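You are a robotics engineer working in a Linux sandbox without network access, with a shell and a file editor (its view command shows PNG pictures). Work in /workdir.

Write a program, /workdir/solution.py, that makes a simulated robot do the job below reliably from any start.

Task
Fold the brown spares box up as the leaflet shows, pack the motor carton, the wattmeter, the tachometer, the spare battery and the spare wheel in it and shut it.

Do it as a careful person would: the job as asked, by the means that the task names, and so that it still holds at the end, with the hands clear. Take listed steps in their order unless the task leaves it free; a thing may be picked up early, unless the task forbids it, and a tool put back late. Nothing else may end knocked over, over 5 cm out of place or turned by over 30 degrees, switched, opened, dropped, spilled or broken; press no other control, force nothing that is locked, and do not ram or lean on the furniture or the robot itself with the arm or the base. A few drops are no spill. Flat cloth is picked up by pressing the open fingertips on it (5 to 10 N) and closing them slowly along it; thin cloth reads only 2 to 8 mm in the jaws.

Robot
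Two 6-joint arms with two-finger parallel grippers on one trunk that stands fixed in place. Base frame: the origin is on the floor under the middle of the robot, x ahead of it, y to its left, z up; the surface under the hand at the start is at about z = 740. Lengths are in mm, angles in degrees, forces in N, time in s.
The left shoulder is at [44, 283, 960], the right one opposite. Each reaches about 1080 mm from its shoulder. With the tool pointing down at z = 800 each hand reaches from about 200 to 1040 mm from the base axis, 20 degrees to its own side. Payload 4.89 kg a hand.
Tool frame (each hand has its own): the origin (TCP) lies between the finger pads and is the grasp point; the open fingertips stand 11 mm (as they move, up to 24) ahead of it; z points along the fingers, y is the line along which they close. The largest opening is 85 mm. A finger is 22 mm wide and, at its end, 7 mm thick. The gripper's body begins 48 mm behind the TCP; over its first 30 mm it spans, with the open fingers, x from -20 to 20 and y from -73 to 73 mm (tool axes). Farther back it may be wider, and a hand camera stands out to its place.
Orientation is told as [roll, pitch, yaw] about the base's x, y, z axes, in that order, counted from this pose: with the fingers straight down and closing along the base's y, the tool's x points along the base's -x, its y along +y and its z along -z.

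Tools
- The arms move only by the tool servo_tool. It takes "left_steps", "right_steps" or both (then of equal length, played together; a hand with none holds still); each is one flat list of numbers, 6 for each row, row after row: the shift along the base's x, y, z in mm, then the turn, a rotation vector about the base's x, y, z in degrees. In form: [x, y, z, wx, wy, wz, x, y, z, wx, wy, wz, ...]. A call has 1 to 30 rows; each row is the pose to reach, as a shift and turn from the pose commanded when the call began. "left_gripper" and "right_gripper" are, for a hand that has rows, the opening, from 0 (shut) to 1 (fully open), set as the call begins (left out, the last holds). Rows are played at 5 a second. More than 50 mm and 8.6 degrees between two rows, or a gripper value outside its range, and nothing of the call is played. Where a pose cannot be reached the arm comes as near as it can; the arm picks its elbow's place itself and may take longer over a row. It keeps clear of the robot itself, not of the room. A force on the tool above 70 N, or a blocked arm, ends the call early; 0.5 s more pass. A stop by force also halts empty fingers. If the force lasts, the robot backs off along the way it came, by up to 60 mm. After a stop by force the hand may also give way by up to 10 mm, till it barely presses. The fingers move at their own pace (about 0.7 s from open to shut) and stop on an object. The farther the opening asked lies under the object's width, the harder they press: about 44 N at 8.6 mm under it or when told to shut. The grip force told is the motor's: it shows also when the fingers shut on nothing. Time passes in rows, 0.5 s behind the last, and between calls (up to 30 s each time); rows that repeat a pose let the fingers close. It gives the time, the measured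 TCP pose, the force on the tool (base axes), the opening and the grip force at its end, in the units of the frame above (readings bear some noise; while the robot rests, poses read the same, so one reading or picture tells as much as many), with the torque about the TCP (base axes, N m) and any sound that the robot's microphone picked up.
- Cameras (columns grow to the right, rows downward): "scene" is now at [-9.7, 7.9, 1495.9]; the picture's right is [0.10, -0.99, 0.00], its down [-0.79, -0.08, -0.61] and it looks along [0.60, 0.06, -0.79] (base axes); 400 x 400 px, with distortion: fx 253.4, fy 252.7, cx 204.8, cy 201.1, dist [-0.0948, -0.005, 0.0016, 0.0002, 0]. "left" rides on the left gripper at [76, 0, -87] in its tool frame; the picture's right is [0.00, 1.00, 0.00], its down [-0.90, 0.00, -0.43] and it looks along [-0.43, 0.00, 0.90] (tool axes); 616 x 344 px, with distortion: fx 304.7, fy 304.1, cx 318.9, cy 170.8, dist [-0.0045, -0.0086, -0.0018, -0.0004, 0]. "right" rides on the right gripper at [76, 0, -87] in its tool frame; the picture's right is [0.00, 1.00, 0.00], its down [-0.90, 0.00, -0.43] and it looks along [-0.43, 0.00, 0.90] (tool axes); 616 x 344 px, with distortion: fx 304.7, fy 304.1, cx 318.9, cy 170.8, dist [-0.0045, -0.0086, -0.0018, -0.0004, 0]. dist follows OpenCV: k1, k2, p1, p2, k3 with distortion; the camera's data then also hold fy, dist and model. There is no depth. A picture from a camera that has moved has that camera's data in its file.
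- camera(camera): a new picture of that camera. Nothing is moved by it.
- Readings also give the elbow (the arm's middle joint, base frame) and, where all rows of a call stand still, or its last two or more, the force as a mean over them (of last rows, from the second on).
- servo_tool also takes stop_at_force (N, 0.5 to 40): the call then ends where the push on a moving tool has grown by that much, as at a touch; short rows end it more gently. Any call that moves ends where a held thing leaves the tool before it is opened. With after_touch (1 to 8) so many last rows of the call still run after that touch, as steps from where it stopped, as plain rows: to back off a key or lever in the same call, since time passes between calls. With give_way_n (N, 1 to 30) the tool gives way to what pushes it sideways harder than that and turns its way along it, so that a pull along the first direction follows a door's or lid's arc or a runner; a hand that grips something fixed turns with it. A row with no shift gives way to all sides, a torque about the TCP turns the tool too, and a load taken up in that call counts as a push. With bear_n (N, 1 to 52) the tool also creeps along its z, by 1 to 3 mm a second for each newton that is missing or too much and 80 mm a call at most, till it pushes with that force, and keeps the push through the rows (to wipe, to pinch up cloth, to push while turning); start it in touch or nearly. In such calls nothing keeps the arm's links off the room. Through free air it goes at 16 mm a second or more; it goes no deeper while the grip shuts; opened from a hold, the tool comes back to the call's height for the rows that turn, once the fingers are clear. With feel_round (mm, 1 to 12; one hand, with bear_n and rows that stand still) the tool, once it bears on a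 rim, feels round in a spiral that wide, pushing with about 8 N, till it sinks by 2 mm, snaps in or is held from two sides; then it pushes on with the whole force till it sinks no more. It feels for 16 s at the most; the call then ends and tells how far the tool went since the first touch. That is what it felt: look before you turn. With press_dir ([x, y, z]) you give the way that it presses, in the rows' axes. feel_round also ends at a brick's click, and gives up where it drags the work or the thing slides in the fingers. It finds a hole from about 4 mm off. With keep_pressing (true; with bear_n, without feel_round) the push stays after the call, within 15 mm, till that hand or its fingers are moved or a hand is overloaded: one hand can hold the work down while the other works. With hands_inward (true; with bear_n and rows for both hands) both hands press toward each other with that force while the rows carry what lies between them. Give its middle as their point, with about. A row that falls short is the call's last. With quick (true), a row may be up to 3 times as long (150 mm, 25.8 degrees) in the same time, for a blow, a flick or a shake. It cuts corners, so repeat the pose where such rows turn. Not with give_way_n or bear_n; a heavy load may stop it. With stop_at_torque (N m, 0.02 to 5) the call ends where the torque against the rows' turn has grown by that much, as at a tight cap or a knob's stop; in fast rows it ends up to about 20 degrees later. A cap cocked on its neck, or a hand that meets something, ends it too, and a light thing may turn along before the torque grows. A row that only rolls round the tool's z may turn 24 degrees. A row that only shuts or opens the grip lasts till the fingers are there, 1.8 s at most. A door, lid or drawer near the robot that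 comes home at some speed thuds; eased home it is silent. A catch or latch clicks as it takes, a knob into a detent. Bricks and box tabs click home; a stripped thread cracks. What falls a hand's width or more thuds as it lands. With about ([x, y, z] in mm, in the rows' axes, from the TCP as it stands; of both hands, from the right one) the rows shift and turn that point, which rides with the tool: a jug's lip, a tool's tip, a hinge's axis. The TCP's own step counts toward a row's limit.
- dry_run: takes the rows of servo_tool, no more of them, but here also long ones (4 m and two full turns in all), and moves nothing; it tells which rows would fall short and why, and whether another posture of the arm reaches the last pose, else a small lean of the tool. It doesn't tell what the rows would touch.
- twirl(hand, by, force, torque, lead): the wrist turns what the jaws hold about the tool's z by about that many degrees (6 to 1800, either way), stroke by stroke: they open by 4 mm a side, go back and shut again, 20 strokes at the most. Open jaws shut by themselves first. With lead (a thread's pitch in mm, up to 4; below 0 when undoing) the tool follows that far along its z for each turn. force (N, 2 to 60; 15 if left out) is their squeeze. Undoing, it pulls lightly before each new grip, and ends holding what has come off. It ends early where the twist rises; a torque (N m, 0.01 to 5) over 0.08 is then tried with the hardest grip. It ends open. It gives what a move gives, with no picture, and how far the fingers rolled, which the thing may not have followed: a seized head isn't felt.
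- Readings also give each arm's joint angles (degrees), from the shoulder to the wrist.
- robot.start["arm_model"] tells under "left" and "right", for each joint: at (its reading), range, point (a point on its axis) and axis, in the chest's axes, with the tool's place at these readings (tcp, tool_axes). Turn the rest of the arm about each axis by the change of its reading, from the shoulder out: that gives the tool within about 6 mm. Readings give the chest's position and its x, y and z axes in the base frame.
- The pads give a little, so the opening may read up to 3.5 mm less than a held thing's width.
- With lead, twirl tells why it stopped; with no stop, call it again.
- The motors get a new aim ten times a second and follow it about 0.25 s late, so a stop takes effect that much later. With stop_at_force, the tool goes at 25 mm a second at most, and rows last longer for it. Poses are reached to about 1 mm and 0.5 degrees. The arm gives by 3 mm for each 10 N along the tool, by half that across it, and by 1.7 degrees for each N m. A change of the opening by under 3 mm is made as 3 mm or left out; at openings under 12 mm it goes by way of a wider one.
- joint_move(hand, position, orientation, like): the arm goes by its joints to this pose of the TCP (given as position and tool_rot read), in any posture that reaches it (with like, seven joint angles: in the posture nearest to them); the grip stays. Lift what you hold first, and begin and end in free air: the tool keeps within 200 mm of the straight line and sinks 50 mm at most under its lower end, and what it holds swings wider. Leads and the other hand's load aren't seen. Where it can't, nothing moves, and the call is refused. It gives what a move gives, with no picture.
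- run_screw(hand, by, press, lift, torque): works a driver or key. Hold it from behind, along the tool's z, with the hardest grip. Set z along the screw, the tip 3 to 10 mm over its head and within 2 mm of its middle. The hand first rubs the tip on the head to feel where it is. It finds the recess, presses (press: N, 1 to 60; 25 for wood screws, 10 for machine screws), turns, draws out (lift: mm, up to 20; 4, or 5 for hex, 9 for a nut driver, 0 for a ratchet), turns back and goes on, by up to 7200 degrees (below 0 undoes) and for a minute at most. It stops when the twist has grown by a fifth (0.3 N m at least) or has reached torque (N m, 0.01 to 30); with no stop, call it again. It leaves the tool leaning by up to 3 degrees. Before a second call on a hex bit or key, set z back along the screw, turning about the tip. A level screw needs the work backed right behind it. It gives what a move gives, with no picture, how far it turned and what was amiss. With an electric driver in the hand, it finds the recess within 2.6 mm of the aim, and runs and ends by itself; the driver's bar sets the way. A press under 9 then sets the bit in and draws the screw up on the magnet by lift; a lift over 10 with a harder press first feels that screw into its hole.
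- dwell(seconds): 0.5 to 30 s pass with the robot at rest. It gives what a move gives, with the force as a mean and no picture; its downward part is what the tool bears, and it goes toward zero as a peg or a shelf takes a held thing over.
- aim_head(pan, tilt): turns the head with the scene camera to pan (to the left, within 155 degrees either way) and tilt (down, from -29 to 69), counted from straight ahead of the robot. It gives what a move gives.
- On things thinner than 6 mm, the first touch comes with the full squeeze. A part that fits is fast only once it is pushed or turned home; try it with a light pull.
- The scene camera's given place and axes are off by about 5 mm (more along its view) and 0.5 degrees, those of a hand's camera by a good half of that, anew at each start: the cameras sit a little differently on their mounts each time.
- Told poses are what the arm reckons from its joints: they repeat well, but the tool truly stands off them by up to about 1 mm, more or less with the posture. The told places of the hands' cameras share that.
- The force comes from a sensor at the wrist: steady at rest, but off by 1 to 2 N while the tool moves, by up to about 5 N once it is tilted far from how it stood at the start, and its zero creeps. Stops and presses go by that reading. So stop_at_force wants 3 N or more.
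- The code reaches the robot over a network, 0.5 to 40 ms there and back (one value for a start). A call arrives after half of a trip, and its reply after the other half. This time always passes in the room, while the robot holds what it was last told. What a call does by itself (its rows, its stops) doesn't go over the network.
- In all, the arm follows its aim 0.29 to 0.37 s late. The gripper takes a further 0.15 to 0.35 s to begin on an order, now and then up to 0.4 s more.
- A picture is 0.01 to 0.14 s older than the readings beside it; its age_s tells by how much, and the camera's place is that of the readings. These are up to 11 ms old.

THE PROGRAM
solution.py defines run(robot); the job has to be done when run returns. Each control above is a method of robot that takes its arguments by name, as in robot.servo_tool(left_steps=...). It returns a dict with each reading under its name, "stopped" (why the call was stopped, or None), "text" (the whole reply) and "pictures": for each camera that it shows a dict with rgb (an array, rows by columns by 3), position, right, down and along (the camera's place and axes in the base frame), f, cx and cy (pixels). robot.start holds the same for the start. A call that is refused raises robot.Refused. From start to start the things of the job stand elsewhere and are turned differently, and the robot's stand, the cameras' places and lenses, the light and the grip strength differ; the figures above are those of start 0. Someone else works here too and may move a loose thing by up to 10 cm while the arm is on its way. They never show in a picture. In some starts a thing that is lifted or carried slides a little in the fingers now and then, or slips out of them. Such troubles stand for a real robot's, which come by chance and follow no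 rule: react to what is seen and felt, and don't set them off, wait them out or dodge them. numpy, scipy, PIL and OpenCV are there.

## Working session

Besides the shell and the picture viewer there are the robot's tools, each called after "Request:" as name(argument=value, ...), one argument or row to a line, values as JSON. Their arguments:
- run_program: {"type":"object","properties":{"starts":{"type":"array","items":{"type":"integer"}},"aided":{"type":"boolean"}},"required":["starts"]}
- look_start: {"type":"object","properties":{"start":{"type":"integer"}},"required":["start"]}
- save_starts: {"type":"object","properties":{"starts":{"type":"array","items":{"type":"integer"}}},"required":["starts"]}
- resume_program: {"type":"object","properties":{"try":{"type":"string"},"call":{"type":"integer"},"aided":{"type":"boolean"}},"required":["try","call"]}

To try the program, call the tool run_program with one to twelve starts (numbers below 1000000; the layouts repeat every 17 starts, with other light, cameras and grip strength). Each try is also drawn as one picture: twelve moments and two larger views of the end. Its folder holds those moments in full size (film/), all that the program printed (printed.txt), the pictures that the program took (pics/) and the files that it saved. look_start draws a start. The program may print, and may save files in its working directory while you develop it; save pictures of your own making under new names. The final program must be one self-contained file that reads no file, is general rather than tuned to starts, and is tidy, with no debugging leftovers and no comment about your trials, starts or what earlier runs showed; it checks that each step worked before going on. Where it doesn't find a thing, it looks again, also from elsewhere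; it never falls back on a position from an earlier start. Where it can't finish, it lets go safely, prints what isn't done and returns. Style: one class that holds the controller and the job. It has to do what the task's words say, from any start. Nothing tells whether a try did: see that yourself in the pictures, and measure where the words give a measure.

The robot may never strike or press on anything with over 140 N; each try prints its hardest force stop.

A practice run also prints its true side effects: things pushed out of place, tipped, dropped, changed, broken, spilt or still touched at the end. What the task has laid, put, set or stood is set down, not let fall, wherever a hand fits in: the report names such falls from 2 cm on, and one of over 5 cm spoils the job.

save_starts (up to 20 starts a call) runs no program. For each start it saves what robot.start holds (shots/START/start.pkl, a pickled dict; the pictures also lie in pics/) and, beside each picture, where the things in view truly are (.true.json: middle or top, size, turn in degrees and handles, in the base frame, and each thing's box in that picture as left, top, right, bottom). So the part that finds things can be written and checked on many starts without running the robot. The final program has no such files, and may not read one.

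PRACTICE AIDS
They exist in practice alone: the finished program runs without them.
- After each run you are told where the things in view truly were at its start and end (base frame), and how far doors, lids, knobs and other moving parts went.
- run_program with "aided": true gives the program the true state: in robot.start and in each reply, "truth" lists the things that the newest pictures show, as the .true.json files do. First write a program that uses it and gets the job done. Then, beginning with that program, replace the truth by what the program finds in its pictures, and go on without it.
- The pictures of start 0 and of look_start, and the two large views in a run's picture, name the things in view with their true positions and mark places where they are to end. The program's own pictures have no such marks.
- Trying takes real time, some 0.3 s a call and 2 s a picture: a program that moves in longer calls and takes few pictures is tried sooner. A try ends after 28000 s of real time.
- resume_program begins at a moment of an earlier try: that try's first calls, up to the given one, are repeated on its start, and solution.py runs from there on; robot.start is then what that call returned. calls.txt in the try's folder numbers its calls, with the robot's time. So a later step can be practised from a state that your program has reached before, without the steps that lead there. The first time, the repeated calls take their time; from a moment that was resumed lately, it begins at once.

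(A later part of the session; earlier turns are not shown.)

```bash
cd /workdir; wc -l sol/core.py; sed -n 1,520p sol/core.py
```

```text
1464 sol/core.py
"""Folds the spares box as its leaflet shows, packs five spares into it and shuts it.

Work is done in the box frame: origin under the middle of the base, u across the blank
(away from the robot), v along it (from the lid to the front wall), z up. A hand's pose is
(tip, R): the point where the shut fingertips end, and the tool's axes as columns.
Lengths are in mm, angles in degrees, forces in N.
"""
import itertools
import re

import cv2
import numpy as np
from scipy.optimize import least_squares
from scipy.spatial.distance import cdist
from scipy.spatial.transform import Rotation

U, V, Z = np.eye(3)
HANDS = ("left", "right")
OTHER = {"left": "right", "right": "left"}
SIDE_OF = {"left": 1, "right": -1}
DOWN = np.diag([-1.0, 1.0, -1.0])
TIP = 24.0              # from the TCP to the ends of the shut fingers
PAD = 11.0              # half the width of a finger
FULL = 85.0             # widest opening
TABLE_Z = 740.0
BOARD = 15.0            # thickness of the packing board
CARD = 3.0
RIM = 55.0              # height of the finished walls
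PITCH = 47.0            # lean at which the palm reaches a wall's top before the fingers reach the base


def mirrored(half):
    return half + [(-u, v) for u, v in reversed(half)]


def flipped(outline, su, sv=1):
    return [(su * u, sv * v) for u, v in outline]


SIDE = [(91.5, -94.5), (145.5, -94.5), (145.5, 94.5), (91.5, 94.5)]
EAR = [(95, 94.5), (143.7, 94.5), (143.7, 134), (133.7, 154), (95, 154)]
WING = [(88, -157), (101, -161.5), (112, -171.5), (122, -185), (133, -207), (133, -310.5), (88, -327)]
# name: (parent, point on the crease, way from the crease to the free edge, outline on the flat blank)
PANELS = {
    "base": (None, (0, 0), (0, 1), mirrored([(91.5, -96.5), (91.5, 96.5)])),
    "near side": ("base", (-91.5, 0), (-1, 0), flipped(SIDE, -1)),
    "far side": ("base", (91.5, 0), (1, 0), SIDE),
    "near front ear": ("near side", (0, 94.5), (0, 1), flipped(EAR, -1)),
    "far front ear": ("far side", (0, 94.5), (0, 1), EAR),
    "near back ear": ("near side", (0, -94.5), (0, -1), flipped(EAR, -1, -1)),
    "far back ear": ("far side", (0, -94.5), (0, -1), flipped(EAR, 1, -1)),
    "front wall": ("base", (0, 96.5), (0, 1), mirrored([(93, 96.5), (93, 150)])),
    "wall top": ("front wall", (0, 150), (0, 1), mirrored([(89, 150), (89, 156)])),
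    "inner wall": ("wall top", (0, 156), (0, 1), mirrored(
        [(89, 156), (87.3, 208.6), (68, 208.6), (66, 211.6), (35, 211.6), (33, 208.6)])),
    "back wall": ("base", (0, -96.5), (0, -1), mirrored([(91.5, -150), (91.5, -96.5)])),
    "lid": ("back wall", (0, -150), (0, -1), mirrored([(88.3, -333.8), (88.3, -150)])),
    "near wing": ("lid", (-88, 0), (-1, 0), flipped(WING, -1)),
    "far wing": ("lid", (88, 0), (1, 0), WING),
    "flap": ("lid", (0, -333.4), (0, -1), mirrored([(70.7, -378.5), (82.7, -333.4)])),
}
# name: (range of hue, least saturation, size of the coloured part, size, berth in the box, way of its length there)
SPARES = {
    "motor carton": ((-20, 16), 0.42, (60, 45, 23), (60, 45, 23), (-47, 33), 0),
    "wattmeter": ((195, 238), 0.42, (78, 42, 21), (78, 42, 21), (35, -49), 90),
    "tachometer": ((245, 305), 0.3, (78, 42, 21), (78, 42, 21), (-35, -49), 90),
    "spare battery": ((34, 68), 0.62, (88, 34, 22), (88, 34, 22), (0, -43), 90),
    "spare wheel": ((-20, 18), 0.42, (27, 27, 17), (52, 52, 17), (30, 45), 90),
}
# where a hand looks into the folded tray from: tip and twist
TRAY_VIEWS = [((0, 70, 170), -90), ((-20, 20, 230), -90), ((-30, 0, 230), 0)]


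def vec(*a):
    return np.array(a, float)


def unit(a):
    return a / np.maximum(np.linalg.norm(a, axis=-1, keepdims=True), 1e-9)


def cos(deg):
    return np.cos(np.radians(deg))


def sin(deg):
    return np.sin(np.radians(deg))


def wrap(deg, period=360):
    return (deg + period / 2) % period - period / 2


def turn(rotvec_deg):
    return Rotation.from_rotvec(rotvec_deg, degrees=True).as_matrix()


def rotvec(R):
    return Rotation.from_matrix(R).as_rotvec(degrees=True)


def tool(twist=0.0, about_u=0.0, about_v=0.0):
    """Tool axes: pointing down with the camera on the near side, twisted about z, then leant."""
    return turn(vec(about_u, about_v, 0)) @ turn(Z * twist) @ DOWN


def pitched(twist, pitch):
    """Tool axes leant about the line along which the fingers close, with the camera on top."""
    return tool(twist) @ turn(V * pitch)


def tool_angles(R):
    axis = np.cross(-Z, R[:, 2])
    lean = unit(axis) * np.degrees(np.arctan2(np.linalg.norm(axis), -R[2, 2]))
    x = turn(-lean) @ R[:, 0]
    return vec(wrap(np.degrees(np.arctan2(-x[1], -x[0])) + 45) - 45, lean[0], lean[1])


def holding(point, R, local):
    """The pose that puts a point of the hand (tool axes, from the tip) on a point in space."""
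    return point - R @ local, R


def finger_end(opening):
    """Where the fingers end along the tool's z, from the tip: they draw back as they open."""
    return np.sqrt(57.5 ** 2 - (opening / 2 - 5.7) ** 2) - 57.2


class BoxPacker:
    def __init__(self, robot):
        self.robot = robot
        self.state = robot.start
        self.shoulder = {h: vec(*self.state["chest position"]) + self.state["arm_model"][h]["point"][0]
                         for h in HANDS}
        self.command = {h: self.measured(h) for h in HANDS}
        self.home = dict(self.command)
        self.pinning = None                         # the hand that holds the card down
        self.carrying = None                        # where the spare that is held was taken from
        self.clicks = 0
        self.mount = {camera: np.zeros(6) for camera in HANDS + ("scene",)}
        self.board_z = TABLE_Z + BOARD
        self.board = None                           # middle and yaw, half extents
        self.place = vec(0, 0, 0)                   # x, y and yaw of the box frame
        self.angles = dict.fromkeys(PANELS, 0.0)    # how far each crease is folded
        self.slack = {}                             # how unsure those angles are
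        self.spares = {}                            # x, y and yaw of each spare
        self.lamp = vec(0, 0, 9999)                 # the bulb of a lamp that hangs over the bench
        self.scout = "left"                         # the hand that looks at the spares and packs them

    # ------------------------------------------------------------------ frames

    def to_world(self, points, place=None):
        x, y, yaw = self.place if place is None else place
        return points @ turn(Z * yaw).T + vec(x, y, self.board_z)

    def to_box(self, points, place=None):
        x, y, yaw = self.place if place is None else place
        return (points - vec(x, y, self.board_z)) @ turn(Z * yaw)

    def measured(self, hand):
        R = Rotation.from_euler("xyz", self.state[hand + "_tool_rot"], degrees=True).as_matrix()
        return vec(*self.state[hand + "_position"]), R @ DOWN

    def pose_of(self, tcp, R):
        return self.to_box(tcp + TIP * R[:, 2]), turn(-Z * self.place[2]) @ R

    def tcp_of(self, tip, R):
        R = turn(Z * self.place[2]) @ R
        return self.to_world(tip) - TIP * R[:, 2], R

    def aim(self, hand):
        return self.pose_of(*self.command[hand])

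    def tip(self, hand):
        return self.pose_of(*self.measured(hand))[0]

    def force(self, hand):
        return vec(*self.state[hand + "_contact_force"]) @ turn(Z * self.place[2])

    def opening(self, hand):
        return self.state[hand + "_opening"]

    def board_margin(self, points):
        """How far inside the board's edge these world points lie."""
        middle, half = self.board
        return (half - np.abs(self.to_box(points, middle)[..., :2])).min(-1)

    # ------------------------------------------------------------------ shapes and clearances

    @staticmethod
    def panel_frames(angles):
        frames = {}
        for name, (parent, crease, out, _) in PANELS.items():
            R, t = frames.get(parent, (np.eye(3), np.zeros(3)))
            fold = turn(vec(out[1], -out[0], 0) * angles[name])
            crease = vec(*crease, CARD / 2)
            frames[name] = R @ fold, t + R @ (crease - fold @ crease)
        return frames

    def box_balls(self, **changes):
        """The raised parts of the box as small balls (u, v, z, radius)."""
        angles = dict(self.angles, **{name.replace("_", " "): a for name, a in changes.items()})
        points = []
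        for name, (R, t) in self.panel_frames(angles).items():
            low, high = np.min(PANELS[name][3], 0), np.max(PANELS[name][3], 0)
            grid = [np.linspace(a, b, int((b - a) / 14) + 2) for a, b in zip(low, high)]
            points.append(np.array(list(itertools.product(*grid, [CARD / 2]))) @ R.T + t)
        points = np.concatenate(points)
        points = np.r_[points[points[:, 2] > 12], [vec(0, 0, -500)]]
        return np.c_[points, np.full(len(points), CARD / 2)]

    def arm_shape(self, hand, tip, R):
        """Points along the arm from the wrist to the shoulder, and by how much the arm is overtaxed."""
        shoulder = self.to_box(self.shoulder[hand])
        wrist = tip - 266 * R[..., 2]
        away = wrist - shoulder
        radius = np.hypot(away[..., 0], away[..., 1])
        bearing = np.arctan2(away[..., 1], away[..., 0]) + SIDE_OF[hand] * np.arcsin(np.minimum(134 / radius, 1))
        across = np.stack([-np.sin(bearing), np.cos(bearing), 0 * bearing], -1)
        link = unit(np.cross(R[..., 2], across))
        joint = wrist - 100 * link
        forearm = joint + SIDE_OF[hand] * 127 * across
        stretch = np.linalg.norm(forearm - shoulder, axis=-1, keepdims=True)
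        along = unit(forearm - shoulder)
        rise = np.sqrt(np.maximum(408 ** 2 - (stretch / 2) ** 2, 0))
        elbow = shoulder + along * stretch * 0.52 + np.cross(along, across) * rise
        roll = np.degrees(np.arccos(np.clip(-(R[..., 0] * link).sum(-1), -1, 1)))
        strain = np.maximum.reduce([stretch[..., 0] - 800, 260 - radius, 3 * (roll - 160)])
        inward = -SIDE_OF[hand] * 137 * across
        return ([wrist, joint, (joint + forearm) / 2] + [forearm + k * (elbow - forearm) for k in (0, 0.25, 0.5, 0.75, 1)]
                + [inward + elbow + k * (shoulder - elbow) for k in (0, 0.25, 0.5)]), strain

    def strains(self, hand, poses):
        tips, axes = map(np.array, zip(*poses))
        return self.arm_shape(hand, tips, axes)[-1]

    def strain(self, hand, poses):
        return self.strains(hand, poses).max()

    def hand_balls(self, hand, poses, opening):
        """The gripper, its camera and the arm at these poses as balls (u, v, z, radius)."""
        w = opening / 2
        fingers = [(0, w + 2, -12, 12), (0, w + 2, -30, 13), (0, 0.9 * w + 12, -52, 16),
                   (0, 0.5 * w + 30, -68, 19), (0, 0.15 * w + 43, -88, 25)]
        local = np.array(fingers + [(x, -y, z, r) for x, y, z, r in fingers] + [
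            (0, 0, -90, 25), (0, 0, -130, 40), (0, 0, -170, 42), (0, 0, -210, 45),
            (78, 0, -126, 29), (48, 0, -135, 22), (-36, 0, -126, 24)], float)
        tips, axes = map(np.array, zip(*poses))
        arm = self.arm_shape(hand, tips, axes)[0]
        centres = np.concatenate([tips[:, None] + local[:, :3] @ axes.transpose(0, 2, 1), np.stack(arm, 1)], 1)
        radii = np.tile(np.r_[local[:, 3], [60] * 8, [80] * 3], len(tips))
        return np.c_[centres.reshape(-1, 3), radii]

    @staticmethod
    def gap(a, b):
        return (cdist(a[:, :3], b[:, :3]) - a[:, 3:] - b[:, 3]).min()

    def room_gap(self, balls):
        """Clearance from the lamp, from the leaflet behind the board and from the shelves at both ends of the bench."""
        middle, (half_width, half_length) = self.board
        points = self.to_world(balls[:, :3])
        u, v, z = self.to_box(points, middle).T
        leaflet = np.maximum.reduce([half_width + 30 + 0.35 * z - u, abs(v) - 240, z - 260])
        left_shelves = np.maximum(half_length + 170 - v, -335 - u)
        right_shelf = np.hypot(np.maximum(half_length + 200 + v, 0), np.maximum(z - 190, 0))
        right_wares = half_length + 265 + v
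        lamp = np.linalg.norm(points - self.lamp, axis=1) - 70
        return (np.minimum.reduce([leaflet, left_shelves, right_shelf, right_wares, lamp]) - balls[:, 3]).min()

    def can_take(self, hand, pose):
        return self.strain(hand, [pose]) <= 5 and self.room_gap(self.hand_balls(hand, [pose], FULL)) > 10

    # ------------------------------------------------------------------ motion

    @staticmethod
    def between(poses, step, spin):
        marks = [np.r_[tip, tool_angles(R)] for tip, R in poses]
        rows = []
        for a, b in zip(marks, marks[1:]):
            d = b - a
            count = max(1, np.linalg.norm(d[:3]) / step, (abs(d[3]) + np.linalg.norm(d[4:])) / spin)
            rows += list(np.linspace(a, b, int(np.ceil(count - 1e-6)) + 1)[1:])
        return [(row[:3], tool(*row[3:])) for row in rows]

    def move(self, hand, path, opening=None, step=40, spin=8, hold=0, **options):
        """Runs the hand through these poses. Tells whether a touch or a lost spare ended it early."""
        poses = self.between([self.aim(hand)] + path, step, spin)
        poses += poses[-1:] * hold
        if opening is not None:
            options[hand + "_gripper"] = float(np.clip(opening / FULL, 0, 1))
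        while poses:
            p0, R0 = self.command[hand]
            rows = []
            for pose in poses[:30]:
                p, R = self.tcp_of(*pose)
                rows.append(np.r_[p - p0, rotvec(R @ R0.T)])
                if np.linalg.norm(rows[-1][3:]) > 160:
                    break
            self.state = self.robot.servo_tool(**{hand + "_steps": np.round(rows, 3).ravel().tolist()}, **options)
            self.command[hand] = p, R
            self.clicks += (self.state.get("heard") or "").count("click")
            stopped = self.state["stopped"] or ""
            if stopped or "bear_n" in options:
                self.take_stock(hand)
            if "left the tool" in stopped and not self.carrying:
                row = re.search(r"row (\d+)", stopped)
                poses = poses[min(int(row[1]) if row else 1, len(poses) - 1):]
                poses = self.between([self.aim(hand), poses[0]], step, spin) + poses[1:]
            elif "left the tool" in stopped or (stopped and "stop_at_force" in options):
                return True
            elif stopped:
                raise RuntimeError(f"the {hand} hand was {stopped}")
            else:
                poses = poses[len(rows):]
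        return False

    def take_stock(self, hand):
        """Counts further moves from where the hand truly stands."""
        (p, R), told = self.measured(hand), self.command[hand][1]
        self.command[hand] = p, told if np.linalg.norm(rotvec(R @ told.T)) < 2.5 else R

    def stay(self, hand, opening=None, hold=3, **options):
        return self.move(hand, [self.aim(hand)], opening, hold=hold, **options)

    def shift(self, hand, by, opening=None):
        """Steps clear of what the hand has touched."""
        tip, R = self.aim(hand)
        self.move(hand, [(tip + by, R)], opening, hold=1)
        self.command[hand] = self.measured(hand)

    def route(self, hand, pose, opening, height):
        """Up, across and down, as low as clears the box."""
        (a, Ra), (b, Rb) = self.aim(hand), pose
        box = self.box_balls()
        for z in np.arange(height, 330, 30):
            path = [(vec(*a[:2], max(a[2], z)), Ra), (vec(*b[:2], max(b[2], z)), Rb)]
            if self.gap(self.hand_balls(hand, self.between(path, 25, 15), opening), box) > 8:
                break
        return path + [pose]

    def travel(self, hand, pose, opening=None, height=85):
        """A move through free air, with the other hand sent out of the way if need be."""
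        width = self.opening(hand) if opening is None else opening
        path = self.route(hand, pose, max(width, self.opening(hand)), height)
        self.make_room(hand, self.between([self.aim(hand)] + path, 40, 20), width)
        if self.move(hand, path, opening, step=45, hold=2):
            return True
        if np.linalg.norm(self.tip(hand) - pose[0]) > 8:
            self.command[hand] = self.measured(hand)
            raise RuntimeError(f"the {hand} hand fell short of its goal")
        self.take_stock(hand)
        return False

    def make_room(self, hand, poses, opening):
        other = OTHER[hand]
        needed = self.hand_balls(hand, poses, opening)

        def room(pose):
            return self.gap(needed, self.hand_balls(other, [pose], self.opening(other)))

        def merit(path):
            passing = self.hand_balls(other, self.between([self.aim(other)] + path, 40, 20), self.opening(other))
            return (min(self.gap(passing, self.hand_balls(hand, [self.aim(hand)], self.opening(hand))), 8),
                    not self.board or self.can_take(other, path[-1]), min(room(path[-1]), 70))

        if self.pinning:
            if room(self.aim(other)) < 0:
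                raise RuntimeError("the hands would meet")
        elif room(self.aim(other)) < 30:
            back = unit(self.to_box(self.shoulder[other]) * vec(1, 1, 0))
            parks = [(vec(-60, SIDE_OF[other] * v, 170), DOWN) for v in (260, 340, 420, 520)]
            parks += [(back * distance + 170 * Z, DOWN) for distance in (300, 380, 460)]
            self.move(other, max((self.route(other, park, self.opening(other), 120) for park in parks), key=merit),
                      step=45, hold=1)
            self.command[other] = self.measured(other)

    def plan_pin(self, hand, spot, region, work, box, lean=20):
        """A pose near this spot from which the hand can hold the card down clear of the other hand's work."""
        (u0, u1), (v0, v1) = region
        spots = [spot] + [vec(u, v, spot[2]) for u in np.linspace(u0, u1, 5) for v in np.linspace(v0, v1, 5)]
        options = []
        for tilt, swing, twist in itertools.product((lean, 10, 30, 40, 50), range(-135, 136, 15), (0, 90, -90, 45, -45)):
            axis = turn(Z * swing) @ U * -SIDE_OF[hand]
            R = tool(twist, *(axis * tilt)[:2])
            rest = PAD * abs(R[2, 0]) + 7 * abs(R[2, 1])
            awkward = abs(tilt - lean) / 8 + abs(swing) / 45 + abs(twist) / 60
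            options += [(awkward + np.linalg.norm(p - spot) / 20, p + Z * rest, R) for p in spots]
        costs, tips, axes = map(np.array, zip(*options))
        strains = self.arm_shape(hand, tips, axes)[-1]
        costs += np.maximum(strains + 20, 0) / 10
        best, least = None, np.inf
        for i in np.argsort(costs):
            if costs[i] >= least:
                break
            if strains[i] > 8:
                continue
            balls = self.hand_balls(hand, [(tips[i], axes[i]), (tips[i] + 60 * Z, axes[i])], 0)
            high = balls[balls[:, 3] > 15]
            clear = min(self.gap(balls, work) - 6, self.gap(balls, box), self.room_gap(balls),
                        (high[:, 2] - high[:, 3]).min() - spot[2] - 4)
            cost = costs[i] + max(10 - clear, 0) / 2
            if clear > 1 and cost < least:
                best, least = (tips[i], axes[i]), cost
        if best is None:
            raise RuntimeError("there is no room to hold the card down")
        return best

    def pin(self, hand, pose, force):
        """Holds the card down with the shut fingers till unpin."""
        tip, R = pose
        self.pinning = hand
        self.travel(hand, (tip + 7 * Z, R), 0)
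        self.stay(hand, hold=5, bear_n=force, keep_pressing=True, press_dir=[0, 0, -1])
        if self.force(hand)[2] < force / 2 or abs(self.tip(hand)[2] - tip[2]) > 8:
            raise RuntimeError("the holding hand did not come to rest on the card")

    def unpin(self):
        if self.pinning:
            hand, self.pinning = self.pinning, None
            self.shift(hand, 95 * Z)

    # ------------------------------------------------------------------ pictures

    def picture(self, camera, reply=None):
        pic = dict((reply or self.robot.camera(camera=camera))["pictures"][camera], camera=camera)
        rgb = cv2.GaussianBlur(pic["rgb"].astype(np.float32), (0, 0), 0.7)
        r, g, b = cv2.split(rgb)
        pic["red"] = r
        pic["hsv"] = cv2.cvtColor(rgb / 255, cv2.COLOR_RGB2HSV)
        pic["green"] = ((g > 1.15 * r + 3) & (g > 0.95 * b)).astype(np.float32)
        pic["card"] = ((r > 0.98 * g) & (r < 1.6 * g) & (g > 1.08 * b) & (b > 0.3 * r) & (r > 40)).astype(np.float32)
        return pic

    def picture_from(self, hand, tip, *angles):
        self.travel(hand, (vec(*tip), tool(*angles)), None if self.carrying and hand == self.scout else FULL)
        return self.picture(hand)

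    def camera_pose(self, pic, mounts=None):
        mount = (mounts or self.mount)[pic["camera"]]
        axes = np.column_stack([pic["right"], pic["down"], pic["along"]])
        return pic["position"] + axes @ mount[:3], axes @ turn(mount[3:])

    def project(self, pic, points, mounts=None):
        eye, axes = self.camera_pose(pic, mounts)
        p = (points - eye) @ axes
        depth = np.maximum(p[..., 2], 1.0)
        x, y = p[..., 0] / depth, p[..., 1] / depth
        k1, k2, p1, p2, k3 = pic["dist"]
        r2 = np.minimum(x * x + y * y, 2.0)
        s = 1 + r2 * (k1 + r2 * (k2 + r2 * k3))
        return np.stack([pic["cx"] + pic["f"] * (x * s + 2 * p1 * x * y + p2 * (r2 + 2 * x * x)),
                         pic["cy"] + pic["fy"] * (y * s + 2 * p2 * x * y + p1 * (r2 + 2 * y * y))], -1)

    def rays(self, pic, pixels):
        lens = np.array([[pic["f"], 0, pic["cx"]], [0, pic["fy"], pic["cy"]], [0, 0, 1]])
        flat = cv2.undistortPoints(pixels.reshape(-1, 1, 2).astype(float), lens, np.array(pic["dist"], float))
        eye, axes = self.camera_pose(pic)
        return eye, np.c_[flat[:, 0], np.ones(len(flat))] @ axes.T

    def onto_plane(self, pic, pixels, z):
        eye, rays = self.rays(pic, pixels)
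        return eye + rays * ((z - eye[2]) / np.minimum(rays[:, 2], -0.01))[:, None]

    @staticmethod
    def sample(image, pixels):
        q = np.clip(pixels, -9, 9999).astype(np.float32).reshape(-1, pixels.shape[-2], 2)
        return cv2.remap(image, q, None, cv2.INTER_LINEAR).reshape(pixels.shape[:-1])

    def top_view(self, pics, xs, ys):
        """Maps of card and of green board, seen from above; rows follow x."""
        grid = np.stack(np.meshgrid(xs, ys, [self.board_z], indexing="ij"), -1)[:, :, 0]
        pixels = [self.project(pic, grid) for pic in pics]
        return [np.max([self.sample(pic[kind], q) for pic, q in zip(pics, pixels)], 0) for kind in ("card", "green")]

    def match_blank(self, pics):
        """The likeliest place of the flat blank anywhere before the robot, and a score up to 2."""
        cell, half = 6.0, 72
        xs, ys = np.arange(-400, 1600, cell), np.arange(-1500, 1500, cell)
        card, green = self.top_view(pics, xs, ys)
        best = -np.inf, None
        for yaw in np.arange(-80, 81, 2.5):
            shape = np.zeros((2 * half + 1,) * 2, np.float32)
            for *_, corners in PANELS.values():
                corners = np.array(corners) @ turn(Z * yaw)[:2, :2].T / cell + half
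                cv2.fillPoly(shape, [np.round(corners[:, ::-1]).astype(np.int32)], 1.0)
            ring = cv2.dilate(shape, cv2.getStructuringElement(cv2.MORPH_ELLIPSE, (9, 9))) - shape
            scores = cv2.matchTemplate(card * (1 - green) - green, shape / shape.sum() - ring / ring.sum(), cv2.TM_CCORR)
            _, score, _, (j, i) = cv2.minMaxLoc(scores)
            best = max(best, (score, (xs[i + half], ys[j + half], yaw)))
        return best[0], vec(*best[1])

    def measure_board(self, pics):
        xs, ys = (np.arange(c - 700, c + 700, 2.0) for c in self.place[:2])
        green = (self.top_view(pics, xs, ys)[1] > 0.5).astype(np.uint8)
        green = cv2.morphologyEx(green, cv2.MORPH_OPEN, np.ones((3, 3)))
        count, labels = cv2.connectedComponents(cv2.dilate(green, np.ones((15, 15))))
        i, j = np.nonzero(green & (labels == np.bincount(labels[green > 0], minlength=count).argmax()))
        middle, size, yaw = cv2.minAreaRect(np.c_[xs[i], ys[j]].astype(np.float32))
        yaw = self.place[2] + wrap(yaw + 90 * (size[0] > size[1]) - self.place[2], 180)
        self.board = vec(*middle, yaw), np.sort(size) / 2

    def cover(self, pic, place, angles):
        """The pixels that the box takes up in a picture."""
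        cover = np.zeros(pic["red"].shape, np.float32)
        for name, (R, t) in self.panel_frames(angles).items():
            corners = np.array([(u, v, z) for u, v in PANELS[name][3] for z in (0, CARD)]) @ R.T + t
            pixels = np.clip(self.project(pic, self.to_world(corners, place)), -9999, 9999)
            cv2.fillConvexPoly(cover, cv2.convexHull(np.round(pixels).astype(np.int32)), 1.0)
        return cover

    def silhouette(self, pic, place, angles):
        """Points of the box's outline in a picture: their panels, places on the blank, pixels and normals."""
        names, flat, pixels, normals = [], [], [], []
        for name, (R, t) in self.panel_frames(angles).items():
            def shown(points):
                return self.project(pic, self.to_world(points @ R.T + t, place))

            corners = np.c_[PANELS[name][3], np.zeros(len(PANELS[name][3]))]
            middle = shown(np.r_[corners, corners + CARD * Z]).mean(0)
            edges = [(a, b, int(np.linalg.norm(b - a) / 6)) for a, b in zip(corners, np.roll(corners, 1, 0))]
```

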